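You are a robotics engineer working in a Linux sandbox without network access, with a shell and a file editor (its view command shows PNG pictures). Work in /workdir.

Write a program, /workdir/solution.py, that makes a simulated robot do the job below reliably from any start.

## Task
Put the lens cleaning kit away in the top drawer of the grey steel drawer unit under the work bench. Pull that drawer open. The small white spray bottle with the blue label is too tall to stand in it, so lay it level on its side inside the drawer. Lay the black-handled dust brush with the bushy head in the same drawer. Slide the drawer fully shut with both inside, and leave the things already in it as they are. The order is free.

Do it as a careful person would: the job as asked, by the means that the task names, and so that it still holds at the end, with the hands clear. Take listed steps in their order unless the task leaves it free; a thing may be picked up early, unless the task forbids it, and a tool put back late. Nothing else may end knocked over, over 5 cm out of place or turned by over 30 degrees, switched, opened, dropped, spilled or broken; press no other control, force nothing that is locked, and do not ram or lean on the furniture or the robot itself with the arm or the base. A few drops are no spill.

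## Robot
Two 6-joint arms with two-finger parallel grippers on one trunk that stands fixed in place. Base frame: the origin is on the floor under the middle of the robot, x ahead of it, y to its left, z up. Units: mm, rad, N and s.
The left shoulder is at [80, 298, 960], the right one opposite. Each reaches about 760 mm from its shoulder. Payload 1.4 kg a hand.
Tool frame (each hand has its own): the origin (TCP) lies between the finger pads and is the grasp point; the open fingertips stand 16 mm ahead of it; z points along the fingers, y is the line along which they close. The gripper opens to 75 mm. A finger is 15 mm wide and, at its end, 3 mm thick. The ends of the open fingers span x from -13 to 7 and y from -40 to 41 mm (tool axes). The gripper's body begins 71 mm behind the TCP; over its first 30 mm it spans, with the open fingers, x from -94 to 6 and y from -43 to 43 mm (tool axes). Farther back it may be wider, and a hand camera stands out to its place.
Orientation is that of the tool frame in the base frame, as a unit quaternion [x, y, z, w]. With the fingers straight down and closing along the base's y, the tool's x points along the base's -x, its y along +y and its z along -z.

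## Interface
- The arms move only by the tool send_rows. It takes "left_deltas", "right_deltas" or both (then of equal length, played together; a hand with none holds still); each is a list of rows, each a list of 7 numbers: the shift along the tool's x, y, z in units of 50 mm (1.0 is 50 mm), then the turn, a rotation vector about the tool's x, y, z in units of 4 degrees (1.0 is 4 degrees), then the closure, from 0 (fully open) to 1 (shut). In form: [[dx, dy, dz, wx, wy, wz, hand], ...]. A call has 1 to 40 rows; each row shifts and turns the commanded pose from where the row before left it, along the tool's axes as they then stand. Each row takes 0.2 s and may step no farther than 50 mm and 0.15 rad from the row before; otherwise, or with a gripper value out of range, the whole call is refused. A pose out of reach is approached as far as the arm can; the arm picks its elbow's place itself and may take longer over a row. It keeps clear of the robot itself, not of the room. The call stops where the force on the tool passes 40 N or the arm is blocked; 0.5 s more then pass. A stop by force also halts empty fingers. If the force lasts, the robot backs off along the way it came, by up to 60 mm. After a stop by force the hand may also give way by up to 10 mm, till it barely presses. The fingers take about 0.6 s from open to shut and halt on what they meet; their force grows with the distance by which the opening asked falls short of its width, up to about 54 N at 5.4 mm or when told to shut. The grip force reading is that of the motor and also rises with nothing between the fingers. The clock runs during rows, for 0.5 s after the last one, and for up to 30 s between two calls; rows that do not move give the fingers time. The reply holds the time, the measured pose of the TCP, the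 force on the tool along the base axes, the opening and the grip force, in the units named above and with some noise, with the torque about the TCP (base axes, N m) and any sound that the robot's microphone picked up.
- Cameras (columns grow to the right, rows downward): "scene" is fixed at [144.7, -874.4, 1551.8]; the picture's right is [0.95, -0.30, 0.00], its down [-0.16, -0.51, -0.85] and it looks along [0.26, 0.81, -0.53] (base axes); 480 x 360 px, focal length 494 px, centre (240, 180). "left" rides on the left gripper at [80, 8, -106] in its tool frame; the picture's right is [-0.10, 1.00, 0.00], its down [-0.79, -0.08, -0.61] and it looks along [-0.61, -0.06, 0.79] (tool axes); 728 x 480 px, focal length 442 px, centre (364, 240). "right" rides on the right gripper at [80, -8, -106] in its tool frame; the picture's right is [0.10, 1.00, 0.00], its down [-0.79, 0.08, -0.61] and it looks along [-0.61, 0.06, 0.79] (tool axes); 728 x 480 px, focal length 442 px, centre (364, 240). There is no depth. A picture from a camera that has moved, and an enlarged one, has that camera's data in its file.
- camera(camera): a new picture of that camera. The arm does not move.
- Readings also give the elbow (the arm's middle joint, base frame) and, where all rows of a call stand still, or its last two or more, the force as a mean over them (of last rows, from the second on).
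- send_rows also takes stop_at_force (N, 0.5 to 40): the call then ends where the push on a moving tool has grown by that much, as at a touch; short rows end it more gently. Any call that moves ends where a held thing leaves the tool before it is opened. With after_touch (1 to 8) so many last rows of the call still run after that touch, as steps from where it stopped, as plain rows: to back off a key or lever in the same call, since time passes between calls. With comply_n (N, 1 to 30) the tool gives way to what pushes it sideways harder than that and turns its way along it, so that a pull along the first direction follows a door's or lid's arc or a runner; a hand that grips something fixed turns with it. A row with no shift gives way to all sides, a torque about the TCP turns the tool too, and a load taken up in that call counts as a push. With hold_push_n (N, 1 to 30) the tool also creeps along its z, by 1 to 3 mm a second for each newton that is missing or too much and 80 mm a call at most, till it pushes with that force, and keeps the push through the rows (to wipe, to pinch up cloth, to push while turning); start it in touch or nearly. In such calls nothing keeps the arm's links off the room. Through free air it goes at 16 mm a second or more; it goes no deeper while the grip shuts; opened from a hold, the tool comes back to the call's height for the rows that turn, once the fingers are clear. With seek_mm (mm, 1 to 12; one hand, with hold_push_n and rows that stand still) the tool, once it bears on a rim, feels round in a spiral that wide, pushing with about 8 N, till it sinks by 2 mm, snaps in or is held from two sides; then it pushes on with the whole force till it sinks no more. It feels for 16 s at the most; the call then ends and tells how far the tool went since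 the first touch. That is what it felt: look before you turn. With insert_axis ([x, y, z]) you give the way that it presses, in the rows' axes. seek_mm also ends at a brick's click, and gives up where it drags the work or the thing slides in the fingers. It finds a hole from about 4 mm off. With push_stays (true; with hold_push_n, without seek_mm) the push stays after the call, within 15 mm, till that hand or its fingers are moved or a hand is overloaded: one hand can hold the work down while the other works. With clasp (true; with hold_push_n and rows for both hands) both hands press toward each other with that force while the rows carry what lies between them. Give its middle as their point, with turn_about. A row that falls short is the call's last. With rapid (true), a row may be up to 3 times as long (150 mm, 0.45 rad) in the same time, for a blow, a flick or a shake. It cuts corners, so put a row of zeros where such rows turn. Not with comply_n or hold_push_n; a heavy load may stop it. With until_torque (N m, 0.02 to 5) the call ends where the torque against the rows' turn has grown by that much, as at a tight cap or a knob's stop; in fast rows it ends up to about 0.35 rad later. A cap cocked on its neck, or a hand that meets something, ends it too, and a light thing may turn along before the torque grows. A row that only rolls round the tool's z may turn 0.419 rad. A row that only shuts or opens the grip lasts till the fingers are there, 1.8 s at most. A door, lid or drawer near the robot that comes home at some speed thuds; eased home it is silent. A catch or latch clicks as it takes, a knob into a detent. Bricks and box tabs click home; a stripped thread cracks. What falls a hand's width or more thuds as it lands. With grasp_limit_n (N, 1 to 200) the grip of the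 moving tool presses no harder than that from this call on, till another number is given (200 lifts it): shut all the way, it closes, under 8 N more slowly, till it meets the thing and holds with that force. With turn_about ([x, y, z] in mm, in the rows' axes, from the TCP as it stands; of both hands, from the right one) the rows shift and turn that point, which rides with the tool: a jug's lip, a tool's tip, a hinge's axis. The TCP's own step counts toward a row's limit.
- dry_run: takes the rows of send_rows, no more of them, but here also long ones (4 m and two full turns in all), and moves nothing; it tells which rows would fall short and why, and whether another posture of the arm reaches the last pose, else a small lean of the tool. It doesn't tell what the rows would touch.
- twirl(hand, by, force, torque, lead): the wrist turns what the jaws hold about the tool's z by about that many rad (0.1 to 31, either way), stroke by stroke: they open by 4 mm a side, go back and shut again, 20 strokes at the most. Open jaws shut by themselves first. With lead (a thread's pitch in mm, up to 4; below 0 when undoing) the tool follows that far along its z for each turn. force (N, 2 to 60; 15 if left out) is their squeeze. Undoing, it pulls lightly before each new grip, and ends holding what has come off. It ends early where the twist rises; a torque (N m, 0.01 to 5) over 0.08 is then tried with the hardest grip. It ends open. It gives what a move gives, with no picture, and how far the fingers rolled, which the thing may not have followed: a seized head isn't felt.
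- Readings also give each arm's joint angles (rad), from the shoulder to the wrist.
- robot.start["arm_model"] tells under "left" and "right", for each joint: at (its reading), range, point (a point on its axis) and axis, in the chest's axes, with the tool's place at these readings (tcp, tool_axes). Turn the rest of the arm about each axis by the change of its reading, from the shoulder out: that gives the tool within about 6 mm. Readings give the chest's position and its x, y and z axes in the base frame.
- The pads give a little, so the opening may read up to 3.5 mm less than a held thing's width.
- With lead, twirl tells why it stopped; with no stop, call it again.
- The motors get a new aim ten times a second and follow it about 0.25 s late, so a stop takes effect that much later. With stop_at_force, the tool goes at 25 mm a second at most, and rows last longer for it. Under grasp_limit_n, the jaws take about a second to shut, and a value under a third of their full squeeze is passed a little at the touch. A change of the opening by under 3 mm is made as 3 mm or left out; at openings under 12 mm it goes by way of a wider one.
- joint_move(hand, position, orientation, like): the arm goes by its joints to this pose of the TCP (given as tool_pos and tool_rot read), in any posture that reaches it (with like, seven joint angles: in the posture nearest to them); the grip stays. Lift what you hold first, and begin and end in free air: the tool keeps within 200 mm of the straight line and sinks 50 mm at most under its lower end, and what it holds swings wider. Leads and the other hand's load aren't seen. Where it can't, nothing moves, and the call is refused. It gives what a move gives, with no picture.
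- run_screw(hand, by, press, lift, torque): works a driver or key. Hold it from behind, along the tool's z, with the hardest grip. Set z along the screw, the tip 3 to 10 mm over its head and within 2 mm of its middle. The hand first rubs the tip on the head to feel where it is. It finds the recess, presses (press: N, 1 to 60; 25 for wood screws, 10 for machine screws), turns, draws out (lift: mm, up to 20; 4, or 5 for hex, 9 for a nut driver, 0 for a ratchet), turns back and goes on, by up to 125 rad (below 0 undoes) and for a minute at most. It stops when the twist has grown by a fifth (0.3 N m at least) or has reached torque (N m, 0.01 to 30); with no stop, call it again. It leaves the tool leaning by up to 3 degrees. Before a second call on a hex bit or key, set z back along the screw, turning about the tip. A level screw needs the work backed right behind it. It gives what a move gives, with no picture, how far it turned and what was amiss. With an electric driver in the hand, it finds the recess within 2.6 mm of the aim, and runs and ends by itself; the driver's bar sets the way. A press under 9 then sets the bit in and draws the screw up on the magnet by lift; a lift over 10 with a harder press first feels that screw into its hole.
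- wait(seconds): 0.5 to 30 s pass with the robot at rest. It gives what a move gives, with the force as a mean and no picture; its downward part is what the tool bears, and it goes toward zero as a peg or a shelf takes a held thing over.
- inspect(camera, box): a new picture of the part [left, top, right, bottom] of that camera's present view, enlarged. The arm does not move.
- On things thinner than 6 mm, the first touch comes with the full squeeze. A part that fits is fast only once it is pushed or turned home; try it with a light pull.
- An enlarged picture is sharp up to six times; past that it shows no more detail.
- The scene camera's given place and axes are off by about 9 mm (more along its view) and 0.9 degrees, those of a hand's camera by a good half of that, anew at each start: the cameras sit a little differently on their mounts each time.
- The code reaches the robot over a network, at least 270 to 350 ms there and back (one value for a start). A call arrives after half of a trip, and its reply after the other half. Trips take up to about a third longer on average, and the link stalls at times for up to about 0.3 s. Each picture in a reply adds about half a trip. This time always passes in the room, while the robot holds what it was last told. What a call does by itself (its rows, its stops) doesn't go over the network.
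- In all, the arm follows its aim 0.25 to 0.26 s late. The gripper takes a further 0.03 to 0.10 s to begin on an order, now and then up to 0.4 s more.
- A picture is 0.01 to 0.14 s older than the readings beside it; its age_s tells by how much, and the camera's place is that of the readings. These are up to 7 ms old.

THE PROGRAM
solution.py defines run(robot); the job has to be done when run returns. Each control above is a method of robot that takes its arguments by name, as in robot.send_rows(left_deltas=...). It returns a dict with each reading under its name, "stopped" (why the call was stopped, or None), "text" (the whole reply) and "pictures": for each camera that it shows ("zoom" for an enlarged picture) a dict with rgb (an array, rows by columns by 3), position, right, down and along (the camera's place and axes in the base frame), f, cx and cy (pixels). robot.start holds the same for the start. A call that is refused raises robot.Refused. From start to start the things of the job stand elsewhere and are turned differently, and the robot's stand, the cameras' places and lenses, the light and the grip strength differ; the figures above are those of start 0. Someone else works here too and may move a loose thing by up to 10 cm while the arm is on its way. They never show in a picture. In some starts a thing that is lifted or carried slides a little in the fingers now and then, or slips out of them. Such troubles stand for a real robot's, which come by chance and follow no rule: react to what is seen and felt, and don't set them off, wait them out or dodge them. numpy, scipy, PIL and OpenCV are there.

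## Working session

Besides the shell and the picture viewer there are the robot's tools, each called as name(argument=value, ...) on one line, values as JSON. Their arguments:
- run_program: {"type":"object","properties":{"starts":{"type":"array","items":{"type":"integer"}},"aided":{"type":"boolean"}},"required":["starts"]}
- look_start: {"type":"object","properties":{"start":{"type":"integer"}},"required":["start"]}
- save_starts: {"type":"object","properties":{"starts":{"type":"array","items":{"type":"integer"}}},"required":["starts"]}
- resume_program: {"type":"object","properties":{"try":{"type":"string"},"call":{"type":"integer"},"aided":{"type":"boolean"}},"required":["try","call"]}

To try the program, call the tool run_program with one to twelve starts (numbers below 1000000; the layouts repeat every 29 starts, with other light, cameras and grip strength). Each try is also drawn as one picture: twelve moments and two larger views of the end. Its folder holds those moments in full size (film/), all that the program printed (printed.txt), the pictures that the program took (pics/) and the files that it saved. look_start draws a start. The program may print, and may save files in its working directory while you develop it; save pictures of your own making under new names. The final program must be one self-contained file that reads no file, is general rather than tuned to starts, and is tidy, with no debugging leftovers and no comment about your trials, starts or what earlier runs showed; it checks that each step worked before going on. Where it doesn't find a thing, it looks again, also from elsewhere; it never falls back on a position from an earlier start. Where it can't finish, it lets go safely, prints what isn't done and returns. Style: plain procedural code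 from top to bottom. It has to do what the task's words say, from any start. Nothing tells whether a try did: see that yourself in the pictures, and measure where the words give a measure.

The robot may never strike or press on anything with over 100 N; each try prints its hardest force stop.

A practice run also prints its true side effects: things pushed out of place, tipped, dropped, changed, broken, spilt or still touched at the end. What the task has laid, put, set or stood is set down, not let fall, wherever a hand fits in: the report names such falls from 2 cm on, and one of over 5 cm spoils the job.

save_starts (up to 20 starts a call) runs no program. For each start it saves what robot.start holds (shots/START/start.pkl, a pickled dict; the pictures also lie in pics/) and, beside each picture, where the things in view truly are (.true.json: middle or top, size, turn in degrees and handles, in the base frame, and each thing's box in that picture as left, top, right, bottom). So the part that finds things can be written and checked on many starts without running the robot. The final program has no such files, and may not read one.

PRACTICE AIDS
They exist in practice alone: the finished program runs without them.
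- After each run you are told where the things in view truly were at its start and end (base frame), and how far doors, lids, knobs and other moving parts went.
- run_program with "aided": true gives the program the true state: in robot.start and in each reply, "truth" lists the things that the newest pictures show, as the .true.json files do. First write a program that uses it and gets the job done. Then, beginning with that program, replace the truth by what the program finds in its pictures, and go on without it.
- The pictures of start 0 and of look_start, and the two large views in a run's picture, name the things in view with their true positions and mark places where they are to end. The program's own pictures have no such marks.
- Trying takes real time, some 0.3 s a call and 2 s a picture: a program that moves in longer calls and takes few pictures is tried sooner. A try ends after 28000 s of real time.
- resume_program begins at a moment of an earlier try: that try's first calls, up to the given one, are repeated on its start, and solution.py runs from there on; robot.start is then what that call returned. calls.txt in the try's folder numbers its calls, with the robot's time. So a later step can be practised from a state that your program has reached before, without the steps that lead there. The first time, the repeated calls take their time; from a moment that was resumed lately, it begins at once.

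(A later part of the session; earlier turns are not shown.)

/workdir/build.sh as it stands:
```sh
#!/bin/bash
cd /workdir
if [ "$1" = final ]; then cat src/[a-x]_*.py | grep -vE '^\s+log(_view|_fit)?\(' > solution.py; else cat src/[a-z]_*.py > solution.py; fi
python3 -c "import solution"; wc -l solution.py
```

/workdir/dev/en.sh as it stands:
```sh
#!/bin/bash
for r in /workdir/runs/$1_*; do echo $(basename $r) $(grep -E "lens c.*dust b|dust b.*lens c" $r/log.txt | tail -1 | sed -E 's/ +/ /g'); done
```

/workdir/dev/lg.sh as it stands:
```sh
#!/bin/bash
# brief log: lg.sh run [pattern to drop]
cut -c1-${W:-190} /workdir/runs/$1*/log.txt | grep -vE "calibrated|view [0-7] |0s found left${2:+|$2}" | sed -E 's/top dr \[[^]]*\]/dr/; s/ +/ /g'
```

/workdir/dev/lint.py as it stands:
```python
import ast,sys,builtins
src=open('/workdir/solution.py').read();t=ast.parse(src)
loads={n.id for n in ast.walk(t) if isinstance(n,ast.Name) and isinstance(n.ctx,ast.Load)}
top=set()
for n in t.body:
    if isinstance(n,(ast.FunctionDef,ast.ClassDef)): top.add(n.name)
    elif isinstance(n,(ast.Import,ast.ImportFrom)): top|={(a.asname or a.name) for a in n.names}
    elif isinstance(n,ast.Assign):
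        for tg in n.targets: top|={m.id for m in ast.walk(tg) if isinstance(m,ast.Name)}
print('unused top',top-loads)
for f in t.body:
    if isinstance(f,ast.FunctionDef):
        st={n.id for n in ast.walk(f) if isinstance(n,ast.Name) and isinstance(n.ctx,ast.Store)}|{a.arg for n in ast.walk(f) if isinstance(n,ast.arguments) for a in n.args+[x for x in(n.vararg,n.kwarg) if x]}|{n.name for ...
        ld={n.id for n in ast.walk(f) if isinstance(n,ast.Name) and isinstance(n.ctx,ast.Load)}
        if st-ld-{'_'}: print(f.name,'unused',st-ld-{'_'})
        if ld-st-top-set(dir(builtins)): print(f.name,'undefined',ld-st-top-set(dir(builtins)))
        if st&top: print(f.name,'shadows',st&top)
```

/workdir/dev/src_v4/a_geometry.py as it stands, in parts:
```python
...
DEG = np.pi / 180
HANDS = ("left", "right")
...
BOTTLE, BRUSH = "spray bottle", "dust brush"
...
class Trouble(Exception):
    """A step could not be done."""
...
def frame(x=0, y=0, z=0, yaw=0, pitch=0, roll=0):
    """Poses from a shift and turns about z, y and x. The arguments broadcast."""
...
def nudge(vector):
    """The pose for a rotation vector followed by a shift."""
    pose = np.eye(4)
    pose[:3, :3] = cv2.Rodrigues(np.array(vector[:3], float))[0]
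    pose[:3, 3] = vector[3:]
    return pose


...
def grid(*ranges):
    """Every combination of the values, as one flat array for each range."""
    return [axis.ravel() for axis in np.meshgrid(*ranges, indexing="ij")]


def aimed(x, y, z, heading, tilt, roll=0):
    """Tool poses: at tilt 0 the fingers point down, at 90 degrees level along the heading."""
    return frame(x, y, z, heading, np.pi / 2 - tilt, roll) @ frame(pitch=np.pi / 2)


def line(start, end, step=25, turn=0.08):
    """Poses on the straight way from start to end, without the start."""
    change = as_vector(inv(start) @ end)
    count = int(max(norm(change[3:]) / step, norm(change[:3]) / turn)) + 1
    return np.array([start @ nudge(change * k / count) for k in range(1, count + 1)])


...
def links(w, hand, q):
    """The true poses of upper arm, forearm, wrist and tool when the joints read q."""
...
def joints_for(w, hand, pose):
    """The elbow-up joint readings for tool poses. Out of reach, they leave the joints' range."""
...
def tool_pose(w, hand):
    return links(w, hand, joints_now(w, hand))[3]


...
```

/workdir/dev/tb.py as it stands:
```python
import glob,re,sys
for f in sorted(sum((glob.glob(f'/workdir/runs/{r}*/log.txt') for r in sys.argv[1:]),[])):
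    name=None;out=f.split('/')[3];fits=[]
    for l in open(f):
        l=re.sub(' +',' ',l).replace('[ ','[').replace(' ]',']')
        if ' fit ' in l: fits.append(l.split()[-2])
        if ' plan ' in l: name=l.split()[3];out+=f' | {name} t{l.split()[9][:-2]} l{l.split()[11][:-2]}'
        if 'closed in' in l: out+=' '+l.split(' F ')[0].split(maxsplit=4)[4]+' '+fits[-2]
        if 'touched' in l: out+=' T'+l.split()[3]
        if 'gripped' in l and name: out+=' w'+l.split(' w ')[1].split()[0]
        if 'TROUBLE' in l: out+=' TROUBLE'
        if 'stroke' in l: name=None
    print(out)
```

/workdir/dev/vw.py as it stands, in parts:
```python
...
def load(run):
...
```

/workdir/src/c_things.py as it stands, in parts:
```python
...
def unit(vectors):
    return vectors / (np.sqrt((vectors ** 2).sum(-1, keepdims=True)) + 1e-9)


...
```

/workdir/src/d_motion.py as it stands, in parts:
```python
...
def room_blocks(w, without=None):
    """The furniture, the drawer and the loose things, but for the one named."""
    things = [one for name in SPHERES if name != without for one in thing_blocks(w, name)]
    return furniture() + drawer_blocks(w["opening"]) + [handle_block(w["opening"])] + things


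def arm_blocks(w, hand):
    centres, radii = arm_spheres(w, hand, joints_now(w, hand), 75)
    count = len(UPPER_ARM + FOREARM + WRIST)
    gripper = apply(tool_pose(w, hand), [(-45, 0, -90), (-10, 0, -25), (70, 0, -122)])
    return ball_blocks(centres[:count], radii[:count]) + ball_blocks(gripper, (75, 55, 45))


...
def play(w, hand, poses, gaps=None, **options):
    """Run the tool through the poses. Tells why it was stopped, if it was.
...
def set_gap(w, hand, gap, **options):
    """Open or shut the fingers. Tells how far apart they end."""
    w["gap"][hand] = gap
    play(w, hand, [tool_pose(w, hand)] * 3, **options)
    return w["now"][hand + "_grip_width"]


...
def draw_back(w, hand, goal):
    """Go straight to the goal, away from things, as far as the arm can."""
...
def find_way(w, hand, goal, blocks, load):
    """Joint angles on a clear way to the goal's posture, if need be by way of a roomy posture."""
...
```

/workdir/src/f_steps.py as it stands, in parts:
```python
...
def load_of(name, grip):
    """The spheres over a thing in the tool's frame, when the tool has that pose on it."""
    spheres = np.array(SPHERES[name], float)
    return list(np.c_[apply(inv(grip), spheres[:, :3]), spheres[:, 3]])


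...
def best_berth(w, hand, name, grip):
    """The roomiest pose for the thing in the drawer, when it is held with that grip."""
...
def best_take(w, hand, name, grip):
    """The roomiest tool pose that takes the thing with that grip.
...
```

```bash
cd /workdir/dev && export OMP_NUM_THREADS=1 && cat > sb.py <<'E'
from f2 import *
exec(open('/workdir/src/g_run.py').read())
np.set_printoptions(precision=0,suppress=True,linewidth=200)
d='/workdir/runs/017_start90/';C=pickle.load(open(d+'calls.pkl','rb'));w=pickle.load(open(d+'world.pkl','rb'))
w['opening']=315;w['things']={BOTTLE:frame(39,104,804,0,-np.pi/2),BRUSH:frame(79,-45,750)}
w['now']=C[43][1];taken=tool_pose(w,'left');grip=inv(w['things'][BOTTLE])@taken;w['now']=C[48][1];w['gap']['left']=0
for seed in range(4):
    w['rng']=np.random.default_rng(seed)
    q=find_way(w,'left',joints_for(w,'left',frame(z=90)@taken),room_blocks(w,BOTTLE)+arm_blocks(w,'right'),load_of(BOTTLE,grip))
    print(links(w,'left',q[::50])[3][:,:3,3].ravel())
# no room at all
w['floor']=0*w['floor'];print(best_berth(w,'left',BOTTLE,grip)[0])
E
python3 sb.py
```

```text
[-37. 105. 879. -23. 105. 881.  -9. 106. 883.   4. 107. 885.  16. 107. 888.  28. 107. 891.]
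[-37. 105. 879. -23. 105. 881.  -9. 106. 883.   4. 107. 885.  16. 107. 888.  28. 107. 891.]
[-37. 105. 879. -23. 105. 881.  -9. 106. 883.   4. 107. 885.  16. 107. 888.  28. 107. 891.]
[-37. 105. 879. -23. 105. 881.  -9. 106. 883.   4. 107. 885.  16. 107. 888.  28. 107. 891.]
-99.0
```

```bash
cd /workdir && cat > src/y_inject.py <<'E'


real_lay_down, DONE = lay_down, set()


def lay_down(w, hand, name, grip):
    if name == BOTTLE and "tip" not in DONE:
        DONE.add("tip")
        here = tool_pose(w, hand)
        axis = unit(here[:3, 2] * (1, 1, 0))
        side = np.sign(np.cross(axis, (0, 0, 1)) @ (1, -0.3, 0))
        goal = frame(*here[:3, 3]) @ nudge(np.r_[axis * 0.55 * side, 0, 0, -15]) @ frame(*-here[:3, 3]) @ here
        play(w, hand, line(here, goal))
        set_gap(w, hand, 75)
        draw_back(w, hand, tool_pose(w, hand) @ frame(z=-60))
        raise Trouble("INJECTED")
    real_lay_down(w, hand, name, grip)


real_plan_transfer = plan_transfer


def plan_transfer(w, name):
    if name == BOTTLE and name not in w["disturbed"] and w["things"][name][0, 3] > 100:
        plans = []
        for heading, tilt in zip(*grid((0, np.pi), np.array((0, 6, 12, -6, -12, 20, -20)) * DEG)):
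            grip = aimed(50, 0, 0, heading, tilt) @ frame(z=-6)
            plans += [(best_take(w, hand, name, grip)[0] - 10 * abs(tilt), hand, grip) for hand in HANDS]
        best = max(plans, key=lambda p: p[0])
        if best[0] > -50:
            return best
    return real_plan_transfer(w, name)
E
./build.sh
```

```text
1734 solution.py
```

run_program(starts=[0,3,11,12,15,18,23,26], aided=true)

```text
start 0: the program ran to its end; ended at 515 s after 244 calls; force stops 0; side effects: none; picture: runs/020_start0/film.png
truly, at the start (base frame, mm): top drawer middle [654.0, 396.0, 560.0], slid to 0.0 (shut 0.0, open 380.0); lens cleaner spray middle [541.0, 434.0, 801.0], turned -60.0 degrees; dust brush middle [629.0, 226.0, 756.0], turned -159.0 degrees; lens cleaner pump head middle [541.0, 434.0, 875.0], slid to -0.0 (shut 0.0, open 5.0)
truly, at the end (base frame, mm): top drawer middle [653.0, 395.0, 560.0], slid to 0.5 (shut 0.0, open 380.0)
truly, parts that move: top drawer slides from 0 (shut) to 380 (open) mm: 0 at the start, 0 to 311.5 on the way, 0.5 at the end; lens cleaner pump head slides from 0 (shut) to 5 (open) mm: -0 at the start, -0 to -0 on the way, -0 at the end; cupboard wing latch turns from 0 (shut) to 90 (open) degrees: 90 at the start, 90 to 90 on the way, 90 at the end; second drawer slides from 0 (shut) to 380 (open) mm: 0 at the start, 0 to 0 on the way, 0 at the end; third drawer slides from 0 (shut) to 380 (open) mm: 0 at the start, 0 to 0 on the way, 0 at the end; red card case lid turns from 0 (shut) to 125 (open) degrees: -0 at the start, -0 to -0 on the way, -0 at the end; right cupboard door turns from 0 (shut) to 128 (open) degrees: 118 at the start, 118 to 118 on the way, 118 at the end; shutter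 button slides from 0 (shut) to 2 (open) mm: -0 at the start, -0 to -0 on the way, -0 at the end
Putting the spray bottle away: INJECTED.

start 3: the program ran to its end; ended at 436 s after 216 calls; force stops 0; side effects: none; picture: runs/020_start3/film.png
truly, at the start (base frame, mm): top drawer middle [716.0, -249.0, 560.0], slid to 0.0 (shut 0.0, open 380.0); lens cleaner spray middle [675.0, -53.0, 801.0], turned -25.0 degrees; dust brush middle [594.0, -184.0, 756.0], turned -110.0 degrees; lens cleaner pump head middle [675.0, -53.0, 875.0], slid to -0.0 (shut 0.0, open 5.0)
truly, at the end (base frame, mm): top drawer middle [716.0, -249.0, 560.0], slid to 0.2 (shut 0.0, open 380.0)
truly, parts that move: top drawer slides from 0 (shut) to 380 (open) mm: 0 at the start, 0 to 314.1 on the way, 0.2 at the end; lens cleaner pump head slides from 0 (shut) to 5 (open) mm: -0 at the start, -0 to -0 on the way, -0 at the end; second drawer slides from 0 (shut) to 380 (open) mm: 0 at the start, 0 to 0 on the way, 0 at the end; third drawer slides from 0 (shut) to 380 (open) mm: 0 at the start, 0 to 0 on the way, 0 at the end; red card case lid turns from 0 (shut) to 125 (open) degrees: -0 at the start, -0 to -0 on the way, -0 at the end; cupboard wing latch turns from 0 (shut) to 90 (open) degrees: 90 at the start, 90 to 90 on the way, 90 at the end; camera power dial turns from 0 (shut) to 45 (open) degrees: 0 at the start, 0 to 0 on the way, 0 at the end; right cupboard door turns from 0 (shut) to 128 (open) degrees: 118 at the start, 118 to 118 on the way, 118 at the end
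Putting the spray bottle away: INJECTED.

start 11: the program ran to its end; ended at 669 s after 368 calls; force stops 0; side effects: none; picture: runs/020_start11/film.png
truly, at the start (base frame, mm): top drawer middle [791.0, 83.0, 560.0], slid to 0.0 (shut 0.0, open 380.0); lens cleaner spray middle [721.0, 224.0, 801.0], turned 89.0 degrees; dust brush middle [694.0, 33.0, 756.0], turned -178.0 degrees; lens cleaner pump head middle [721.0, 224.0, 875.0], slid to -0.0 (shut 0.0, open 5.0)
truly, at the end (base frame, mm): top drawer middle [791.0, 83.0, 560.0], slid to 0.1 (shut 0.0, open 380.0)
truly, parts that move: top drawer slides from 0 (shut) to 380 (open) mm: 0 at the start, 0 to 317.8 on the way, 0.1 at the end; lens cleaner pump head slides from 0 (shut) to 5 (open) mm: -0 at the start, -0 to -0 on the way, -0 at the end; second drawer slides from 0 (shut) to 380 (open) mm: 0 at the start, 0 to 0 on the way, 0 at the end; third drawer slides from 0 (shut) to 380 (open) mm: 0 at the start, 0 to 0 on the way, 0 at the end; red card case lid turns from 0 (shut) to 125 (open) degrees: -0 at the start, -0 to -0 on the way, -0 at the end; right cupboard door turns from 0 (shut) to 128 (open) degrees: 118 at the start, 118 to 118 on the way, 118 at the end; camera power dial turns from 0 (shut) to 45 (open) degrees: 0 at the start, 0 to 0 on the way, 0 at the end; shutter button slides from 0 (shut) to 2 (open) mm: -0 at the start, -0 to -0 on the way, -0 at the end
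Putting the spray bottle away: INJECTED.
Putting the spray bottle away: the spray bottle isn't between the fingers.

start 12: the program ran to its end; ended at 350 s after 137 calls; force stops 0; side effects: spray on the floor; picture: runs/020_start12/film.png
truly, at the start (base frame, mm): top drawer middle [688.0, -146.0, 560.0], slid to 0.0 (shut 0.0, open 380.0); lens cleaner spray middle [694.0, 138.0, 801.0], turned 12.0 degrees; dust brush middle [480.0, -233.0, 756.0], turned 54.0 degrees; gear log book middle [639.0, -421.0, 746.0], turned -135.0 degrees; lens cleaner pump head middle [694.0, 138.0, 875.0], slid to -0.0 (shut 0.0, open 5.0); pen middle [682.0, -310.0, 745.0], turned -47.0 degrees
truly, at the end (base frame, mm): top drawer middle [450.0, 60.0, 560.0], slid to 314.6 (shut 0.0, open 380.0); drawers drawer4 top [467.0, 45.0, 544.0], turned -131.0 degrees; dust brush middle [480.0, -233.0, 756.0], turned 54.0 degrees
truly, parts that move: top drawer slides from 0 (shut) to 380 (open) mm: 0 at the start, 0 to 314.6 on the way, 314.6 at the end; lens cleaner pump head slides from 0 (shut) to 5 (open) mm: -0 at the start, -0 to -0 on the way, -0 at the end; second drawer slides from 0 (shut) to 380 (open) mm: 0 at the start, 0 to 0 on the way, 0 at the end; third drawer slides from 0 (shut) to 380 (open) mm: 0 at the start, 0 to 0 on the way, 0 at the end; red card case lid turns from 0 (shut) to 125 (open) degrees: -0 at the start, -0 to -0 on the way, -0 at the end; right cupboard door turns from 0 (shut) to 128 (open) degrees: 118 at the start, 118 to 118 on the way, 118 at the end; cupboard wing latch turns from 0 (shut) to 90 (open) degrees: 90 at the start, 90 to 90 on the way, 90 at the end; shutter button slides from 0 (shut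) to 2 (open) mm: -0 at the start, -0 to -0 on the way, -0 at the end
Putting the spray bottle away: INJECTED.
Giving up: the spray bottle can't be found. Not done: laying the spray bottle in the drawer, laying the dust brush in the drawer, shutting the drawer on both things.

start 15: the program ran to its end; ended at 609 s after 327 calls; force stops 0; side effects: none; picture: runs/020_start15/film.png
truly, at the start (base frame, mm): top drawer middle [704.0, -275.0, 560.0], slid to 0.0 (shut 0.0, open 380.0); lens cleaner spray middle [749.0, -98.0, 801.0], turned 146.0 degrees; dust brush middle [533.0, -191.0, 756.0], turned -153.0 degrees
truly, at the end (base frame, mm): top drawer middle [704.0, -274.0, 560.0], slid to 0.2 (shut 0.0, open 380.0)
truly, parts that move: top drawer slides from 0 (shut) to 380 (open) mm: 0 at the start, 0 to 314.2 on the way, 0.2 at the end; lens cleaner pump head slides from 0 (shut) to 5 (open) mm: -0 at the start, -0 to -0 on the way, -0 at the end; second drawer slides from 0 (shut) to 380 (open) mm: 0 at the start, 0 to 0 on the way, 0 at the end; third drawer slides from 0 (shut) to 380 (open) mm: 0 at the start, 0 to 0 on the way, 0 at the end; red card case lid turns from 0 (shut) to 125 (open) degrees: -0 at the start, -0 to -0 on the way, -0 at the end; right cupboard door turns from 0 (shut) to 128 (open) degrees: 118 at the start, 118 to 118 on the way, 118 at the end; camera power dial turns from 0 (shut) to 45 (open) degrees: 0 at the start, 0 to 0 on the way, 0 at the end; cupboard wing latch turns from 0 (shut) to 90 (open) degrees: 90 at the start, 90 to 90 on the way, 90 at the end
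Putting the spray bottle away: INJECTED.

start 18: the program ran to its end; ended at 565 s after 291 calls; force stops 0; side effects: none; picture: runs/020_start18/film.png
truly, at the start (base frame, mm): top drawer middle [719.0, -286.0, 560.0], slid to 0.0 (shut 0.0, open 380.0); lens cleaner spray middle [735.0, -113.0, 801.0], turned -56.0 degrees; dust brush middle [636.0, -239.0, 756.0], turned -140.0 degrees
truly, at the end (base frame, mm): top drawer middle [719.0, -286.0, 560.0], slid to 0.3 (shut 0.0, open 380.0)
truly, parts that move: top drawer slides from 0 (shut) to 380 (open) mm: 0 at the start, 0 to 314.9 on the way, 0.3 at the end; lens cleaner pump head slides from 0 (shut) to 5 (open) mm: -0 at the start, -0 to -0 on the way, -0 at the end; second drawer slides from 0 (shut) to 380 (open) mm: 0 at the start, 0 to 0 on the way, 0 at the end; third drawer slides from 0 (shut) to 380 (open) mm: 0 at the start, 0 to 0 on the way, 0 at the end; red card case lid turns from 0 (shut) to 125 (open) degrees: -0 at the start, -0 to -0 on the way, -0 at the end; camera battery door turns from 0 (shut) to 120 (open) degrees: 0 at the start, 0 to 0 on the way, 0 at the end; right cupboard door turns from 0 (shut) to 128 (open) degrees: 118 at the start, 118 to 118 on the way, 118 at the end; cupboard wing latch turns from 0 (shut) to 90 (open) degrees: 90 at the start, 90 to 90 on the way, 90 at the end
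Putting the spray bottle away: INJECTED.

start 23: the program ran to its end; ended at 442 s after 207 calls; force stops 0; side effects: none; picture: runs/020_start23/film.png
truly, at the start (base frame, mm): top drawer middle [573.0, -344.0, 560.0], slid to 0.0 (shut 0.0, open 380.0); lens cleaner spray middle [669.0, -156.0, 801.0], turned -75.0 degrees; dust brush middle [411.0, -252.0, 756.0], turned 169.0 degrees; pen middle [452.0, -455.0, 745.0], turned -92.0 degrees; gear log book middle [343.0, -502.0, 746.0], turned 180.0 degrees; small lens hood middle [524.0, -435.0, 757.0], turned -166.0 degrees; lens cleaner pump head middle [669.0, -156.0, 875.0], slid to -0.0 (shut 0.0, open 5.0); camera lens cap middle [578.0, -529.0, 772.0], turned -176.0 degrees; camera battery door middle [509.0, -590.0, 777.0], turned to 0.0 degrees (shut 0.0, open 120.0); camera battery middle [668.0, -416.0, 750.0], turned -156.0 degrees
truly, at the end (base frame, mm): top drawer middle [573.0, -344.0, 560.0], slid to 0.1 (shut 0.0, open 380.0); desk lamp middle [367.0, -852.0, 968.0], turned 174.0 degrees
truly, parts that move: top drawer slides from 0 (shut) to 380 (open) mm: 0 at the start, 0 to 315 on the way, 0.1 at the end; lens cleaner pump head slides from 0 (shut) to 5 (open) mm: -0 at the start, -0 to -0 on the way, -0 at the end; camera battery door turns from 0 (shut) to 120 (open) degrees: 0 at the start, 0 to 0 on the way, 0 at the end; second drawer slides from 0 (shut) to 380 (open) mm: 0 at the start, 0 to 0 on the way, 0 at the end; third drawer slides from 0 (shut) to 380 (open) mm: 0 at the start, 0 to 0 on the way, 0 at the end; red card case lid turns from 0 (shut) to 125 (open) degrees: -0 at the start, -0 to -0 on the way, -0 at the end; camera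 power dial turns from 0 (shut) to 45 (open) degrees: 0 at the start, 0 to 0 on the way, 0 at the end; right cupboard door turns from 0 (shut) to 128 (open) degrees: 118 at the start, 118 to 118 on the way, 118 at the end
Putting the spray bottle away: INJECTED.

start 26: the program ran to its end; ended at 844 s after 394 calls; force stops 0; side effects: none; picture: runs/020_start26/film.png
truly, at the start (base frame, mm): top drawer middle [729.0, -12.0, 560.0], slid to 0.0 (shut 0.0, open 380.0); lens cleaner spray middle [731.0, 143.0, 801.0], turned 64.0 degrees; dust brush middle [594.0, -64.0, 756.0], turned 126.0 degrees; lens cleaner pump head middle [731.0, 143.0, 875.0], slid to -0.0 (shut 0.0, open 5.0)
truly, at the end (base frame, mm): top drawer middle [729.0, -12.0, 560.0], slid to -0.0 (shut 0.0, open 380.0)
truly, parts that move: top drawer slides from 0 (shut) to 380 (open) mm: 0 at the start, 0 to 315.7 on the way, -0 at the end; lens cleaner pump head slides from 0 (shut) to 5 (open) mm: -0 at the start, -0 to -0 on the way, -0 at the end; cupboard wing latch turns from 0 (shut) to 90 (open) degrees: 90 at the start, 90 to 90 on the way, 90 at the end; right cupboard door turns from 0 (shut) to 128 (open) degrees: 118 at the start, 118 to 118 on the way, 118 at the end; second drawer slides from 0 (shut) to 380 (open) mm: 0 at the start, 0 to 0 on the way, 0 at the end; third drawer slides from 0 (shut) to 380 (open) mm: 0 at the start, 0 to 0 on the way, 0 at the end; red card case lid turns from 0 (shut) to 125 (open) degrees: -0 at the start, -0 to -0 on the way, -0 at the end; shutter button slides from 0 (shut) to 2 (open) mm: -0 at the start, -0 to -0 on the way, -0 at the end
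Putting the spray bottle away: the left arm was stopped (stopped in row 2 (left hand): the held thing left the tool).
Putting the spray bottle away: INJECTED.
```

```bash
cd /workdir/dev && python3 tb.py 020; ./en.sh 020; for r in 0 3 11 12 15 18 23 26; do echo == $r; grep -A1 TROUBLE ../runs/020_start$r/log.txt | grep view | sed -E 's/ +/ /g'; done; ./lg.sh 020_start11 'creep|fit' | awk '/INJECTED/{f=1} f' | sed -E 's/ F \[[^]]*\]//' | head -30
```

```text
020_start0 | spray t-12 l-0 None 0.18 | spray t-12 l0 None 0.26 w24.1 | spray t-20 l0 [-1.5 2.9 4.4] 0.86 w39.1 TROUBLE | dust t-36 l-0 [4.8 3.4 -2.6] 0.82 T-5.1 w13.1 T-3.5
020_start11 | spray t-12 l-0 None 0.27 | spray t-12 l-0 None 0.06 w24.3 | spray t-20 l-0 [-2.6 -1.2 5.4] 0.69 w39.0 TROUBLE | spray t-0 l7 [3.2 0.4 0.1] 0.98 T-9.9 w47.7 TROUBLE | spray t-0 l7 [-1.8 -1.2 0.1] 0.97 T-9.9 w43.6 T-2.8 | dust t-45 l-21 [-0.3 -0.3 1.6] 0.62 T2.5 w13.3 T3.6
020_start12 | spray t-20 l-0 [-0. -0.1 -1.] 0.8 w39.0 TROUBLE
020_start15 | spray t-12 l0 None 0.27 | spray t-12 l0 None 0.28 w24.1 | spray t-20 l0 [0.2 1.4 0.3] 0.71 w39.1 TROUBLE | spray t-36 l-0 [0.8 -0.6 0.3] 0.58 T-4.5 w39.1 T-0.7 | dust t-12 l-0 [0.3 -1.5 0.2] 0.92 T-4.7 w13.1 T-1.4
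020_start18 | spray t-32 l0 [0.1 0.3 -0.4] 0.79 w39.0 TROUBLE | spray t-20 l0 [0.5 -3.1 -0.6] 0.91 w38.8 T-4.4 | dust t-36 l-0 None 0.07 | dust t-36 l0 [2.7 3. -1.5] 0.78 T-2.8 w13.1 T-0.4
020_start23 | spray t-20 l0 [-1.8 -11.3 4.4] 0.79 w38.8 TROUBLE | dust t-36 l0 [0.1 -0.8 0.4] 0.81 T-4.4 w13.3 T0.6
020_start26 | spray t-12 l0 None 0.25 | spray t-12 l-0 None 0.09 w24.4 TROUBLE | spray t-32 l-0 [0. 0.8 0.1] 0.69 w38.9 TROUBLE | spray t-32 l-0 [0.3 -0.8 -5.4] 0.86 w38.5 T-3.0 | dust t0 l-14 [-1. -0.3 0.4] 0.96 T1.2 w14.1 T4.0
020_start3 | spray t-20 l0 [2.4 -1.5 -7.] 0.64 w39.0 TROUBLE | dust t-12 l-14 [-1. 2.5 -0.2] 0.83 T-3.7 w13.3 T-1.5
020_start0 view 25 left top dr [214.6 -2. 560. ] 0.5 lens c [ 97. 44.1 563. ] 90 dust b [187.7 0.7 559. ] 0
020_start11 view 34 left top dr [213.7 -1.1 560. ] 0.1 lens c [157.3 -11. 563. ] 90 dust b [245.6 48.7 558. ] 36
020_start12 view 28 right top dr [-100.4 -2.2 560. ] 314.6 lens c [-321. 899.2 20. ] 90 dust b [ 113.1 -205.2 756. ] 0
020_start15 view 29 left top dr [215.1 -6.5 560. ] 0.2 lens c [165. -3. 563.] 90 dust b [224.9 16.6 559. ] 0
020_start18 view 34 right top dr [215.7 -4.6 560. ] 0.3 lens c [227.1 -75.1 563. ] 90 dust b [168.7 53.5 555. ] 90
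020_start23 view 24 left top dr [207. 1.6 560. ] 0.1 lens c [ 69.2 56.5 563. ] 90 dust b [169.2 6. 559. ] 0
020_start26 view 44 left top dr [213.7 -2.6 560. ] -0.0 lens c [188.4 68.7 563. ] 90 dust b [128.5 63.8 558. ] 36
020_start3 view 22 left top dr [213.1 -6. 560. ] 0.2 lens c [ 77.1 56.9 563. ] 90 dust b [150.2 -7. 558. ] 36
== 0
 view 20 left top dr [-95.8 -2.9 560. ] 311.5 lens c [-223.3 40.3 563. ] 90 dust b [ 78.6 -105.2 756. ] 0
== 3
 view 16 right top dr [-100.2 -6.5 560. ] 314.1 lens c [-239.1 56.3 563. ] 90 dust b [ 82. -49.8 756. ] 0
== 11
 view 21 left top dr [-104.6 -3. 560. ] 317.8 lens c [ -8.7 175.5 760. ] 90 dust b [114.9 -47.4 756. ] 0
 view 25 left top dr [-104.6 -3. 560. ] 317.8 lens c [-10.8 174.6 760. ] 90 dust b [114.9 -47.4 756. ] 0
== 12
 view 16 left top dr [-100.4 -2.2 560. ] 314.6 lens c [-321. 899.2 20. ] 90 dust b [ 113.1 -205.2 756. ] 0
== 15
 view 20 right top dr [-98.2 -4.6 560. ] 314.2 lens c [ 6.9 64.8 760. ] 90 dust b [ 33.9 -63.9 756. ] 0
== 18
 view 16 right top dr [-99.4 -4.7 560. ] 314.9 lens c [ 69.7 131.5 801. ] 0 dust b [127.2 -40. 756. ] 0
== 23
 view 16 right top dr [-108.7 0.7 560. ] 315.0 lens c [-244.5 55.4 563. ] 90 dust b [ 104.9 -154.2 756. ] 0
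== 26
 view 27 left top dr [-102.5 -2.5 560. ] 315.7 lens c [166.3 168. 801. ] 0 dust b [ 80.4 -58.8 756. ] 0
 view 32 left top dr [-102.5 -2.5 560. ] 315.7 lens c [175.3 200.3 801. ] 0 dust b [ 80.4 -58.8 756. ] 0
296s TROUBLE left INJECTED w 75.0
 view 21 left dr 317.8 lens c [ -8.7 175.5 760. ] 90 dust b [114.9 -47.4 756. ] 0
 view 22 left dr 317.8 lens c [ -8.7 175.5 760. ] 90 dust b [114.9 -47.4 756. ] 0
323s examined left spray bottle [ 3.8 -1.4 0. ] w 74.5
323s survey left 0.0 ['dust brush', 'spray bottle'] w 74.5
 view 23 left dr 317.8 lens c [ -8.7 175.5 760. ] 90 dust b [114.9 -47.4 756. ] 0
329s examined left spray bottle [ 0.4 -1.8 0.1] w 74.5
329s plan left spray bottle 27.7 along 0.0 tilt -0.0 lean 7.0 off -0.0 w 74.5
 view 24 left dr 317.8 lens c [ -8.7 175.5 760. ] 90 dust b [114.9 -47.4 756. ] 0
336s closed in left [3.2 0.4 0.1] w 74.5
356s touched left -9.9 w 74.4
370s gripped left [ 3.4 0.1 -7.2] w 47.7
370s TROUBLE left the spray bottle isn't between the fingers w 47.7
 view 25 left dr 317.8 lens c [-10.8 174.6 760. ] 90 dust b [114.9 -47.4 756. ] 0
 view 26 left dr 317.8 lens c [-10.8 174.6 760. ] 90 dust b [114.9 -47.4 756. ] 0
388s examined left spray bottle [ 0.2 -0.6 0. ] w 75.0
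388s survey left 0.0 ['dust brush', 'spray bottle'] w 75.0
 view 27 left dr 317.8 lens c [-10.8 174.6 760. ] 90 dust b [114.9 -47.4 756. ] 0
394s examined left spray bottle [ 0.9 1.9 -0.1] w 75.0
394s plan left spray bottle 27.4 along 0.0 tilt -0.0 lean 7.0 off -0.0 w 75.0
 view 28 left dr 317.8 lens c [-10.8 174.6 760. ] 90 dust b [114.9 -47.4 756. ] 0
401s closed in left [-1.8 -1.2 0.1] w 75.0
420s touched left -9.9 w 74.9
428s gripped left [ 2.3 0.7 -6.3] w 43.6
433s berth left 31.0 [-157.2 -10. 563. ] 90.0 w 38.5
466s touched left -2.8 w 38.1
 view 29 left dr 317.3 lens c [-163. -12.8 563. ] 90 dust b [114.9 -47.4 756. ] 0
482s examined left spray bottle [-7.1 -5.3 0.3] w 75.0
 view 30 left dr 317.3 lens c [-163. -12.8 563. ] 90 dust b [114.9 -47.4 756. ] 0
489s examined left dust brush [2.9 2.7 0.2] w 75.0
```

```bash
cd /workdir && mv src/y_inject.py dev/ && ./build.sh final && python3 dev/lint.py && cp -r src dev/src_v5 && ls runs/020_start0 runs/020_start0/pics | head -30 && sed -n '/^def stand_clear/,$p' solution.py
```

```text
1599 solution.py
unused top {'run'}
runs/020_start0:
calls.pkl
calls.txt
film
film.png
log.txt
pics
printed.txt
solution.py
views.pkl
world.pkl

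runs/020_start0/pics:
000_left.json
000_left.png
000_right.json
000_right.png
000_scene.json
000_scene.png
004_left.json
004_left.png
008_left.json
008_left.png
014_left.json
014_left.png
020_left.json
020_left.png
026_right.json
026_right.png
031_right.json
def stand_clear(w):
    """Let go of everything, and take both arms out of the way."""
    try:
        free_hands(w)
        for hand in HANDS:
            park(w, hand)
    except Trouble as trouble:
        print(f"The arms stay where they are: {trouble}.")


def run(robot):
    w = new_world(robot)
    try:
        find_stand(w)
        calibrate(w)
        move_drawer(w, WIDE_OPEN, 50)
        if w["opening"] < 220:
            raise Trouble("the drawer doesn't open")
        map_floor(w)
        put_away(w, BOTTLE)
        put_away(w, BRUSH)
        move_drawer(w, 0, SHUT)
        if w["opening"] >= SHUT:
            raise Trouble("the drawer doesn't shut")
    except (Trouble, Lost) as trouble:
        undone = [f"laying the {name} in the drawer" for name in SPHERES if not lies_in_drawer(w, name)]
        print(f"Giving up: {trouble}. Not done: {', '.join(undone + ['shutting the drawer on both things'])}.")
    if w["views"]:
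        stand_clear(w)
```

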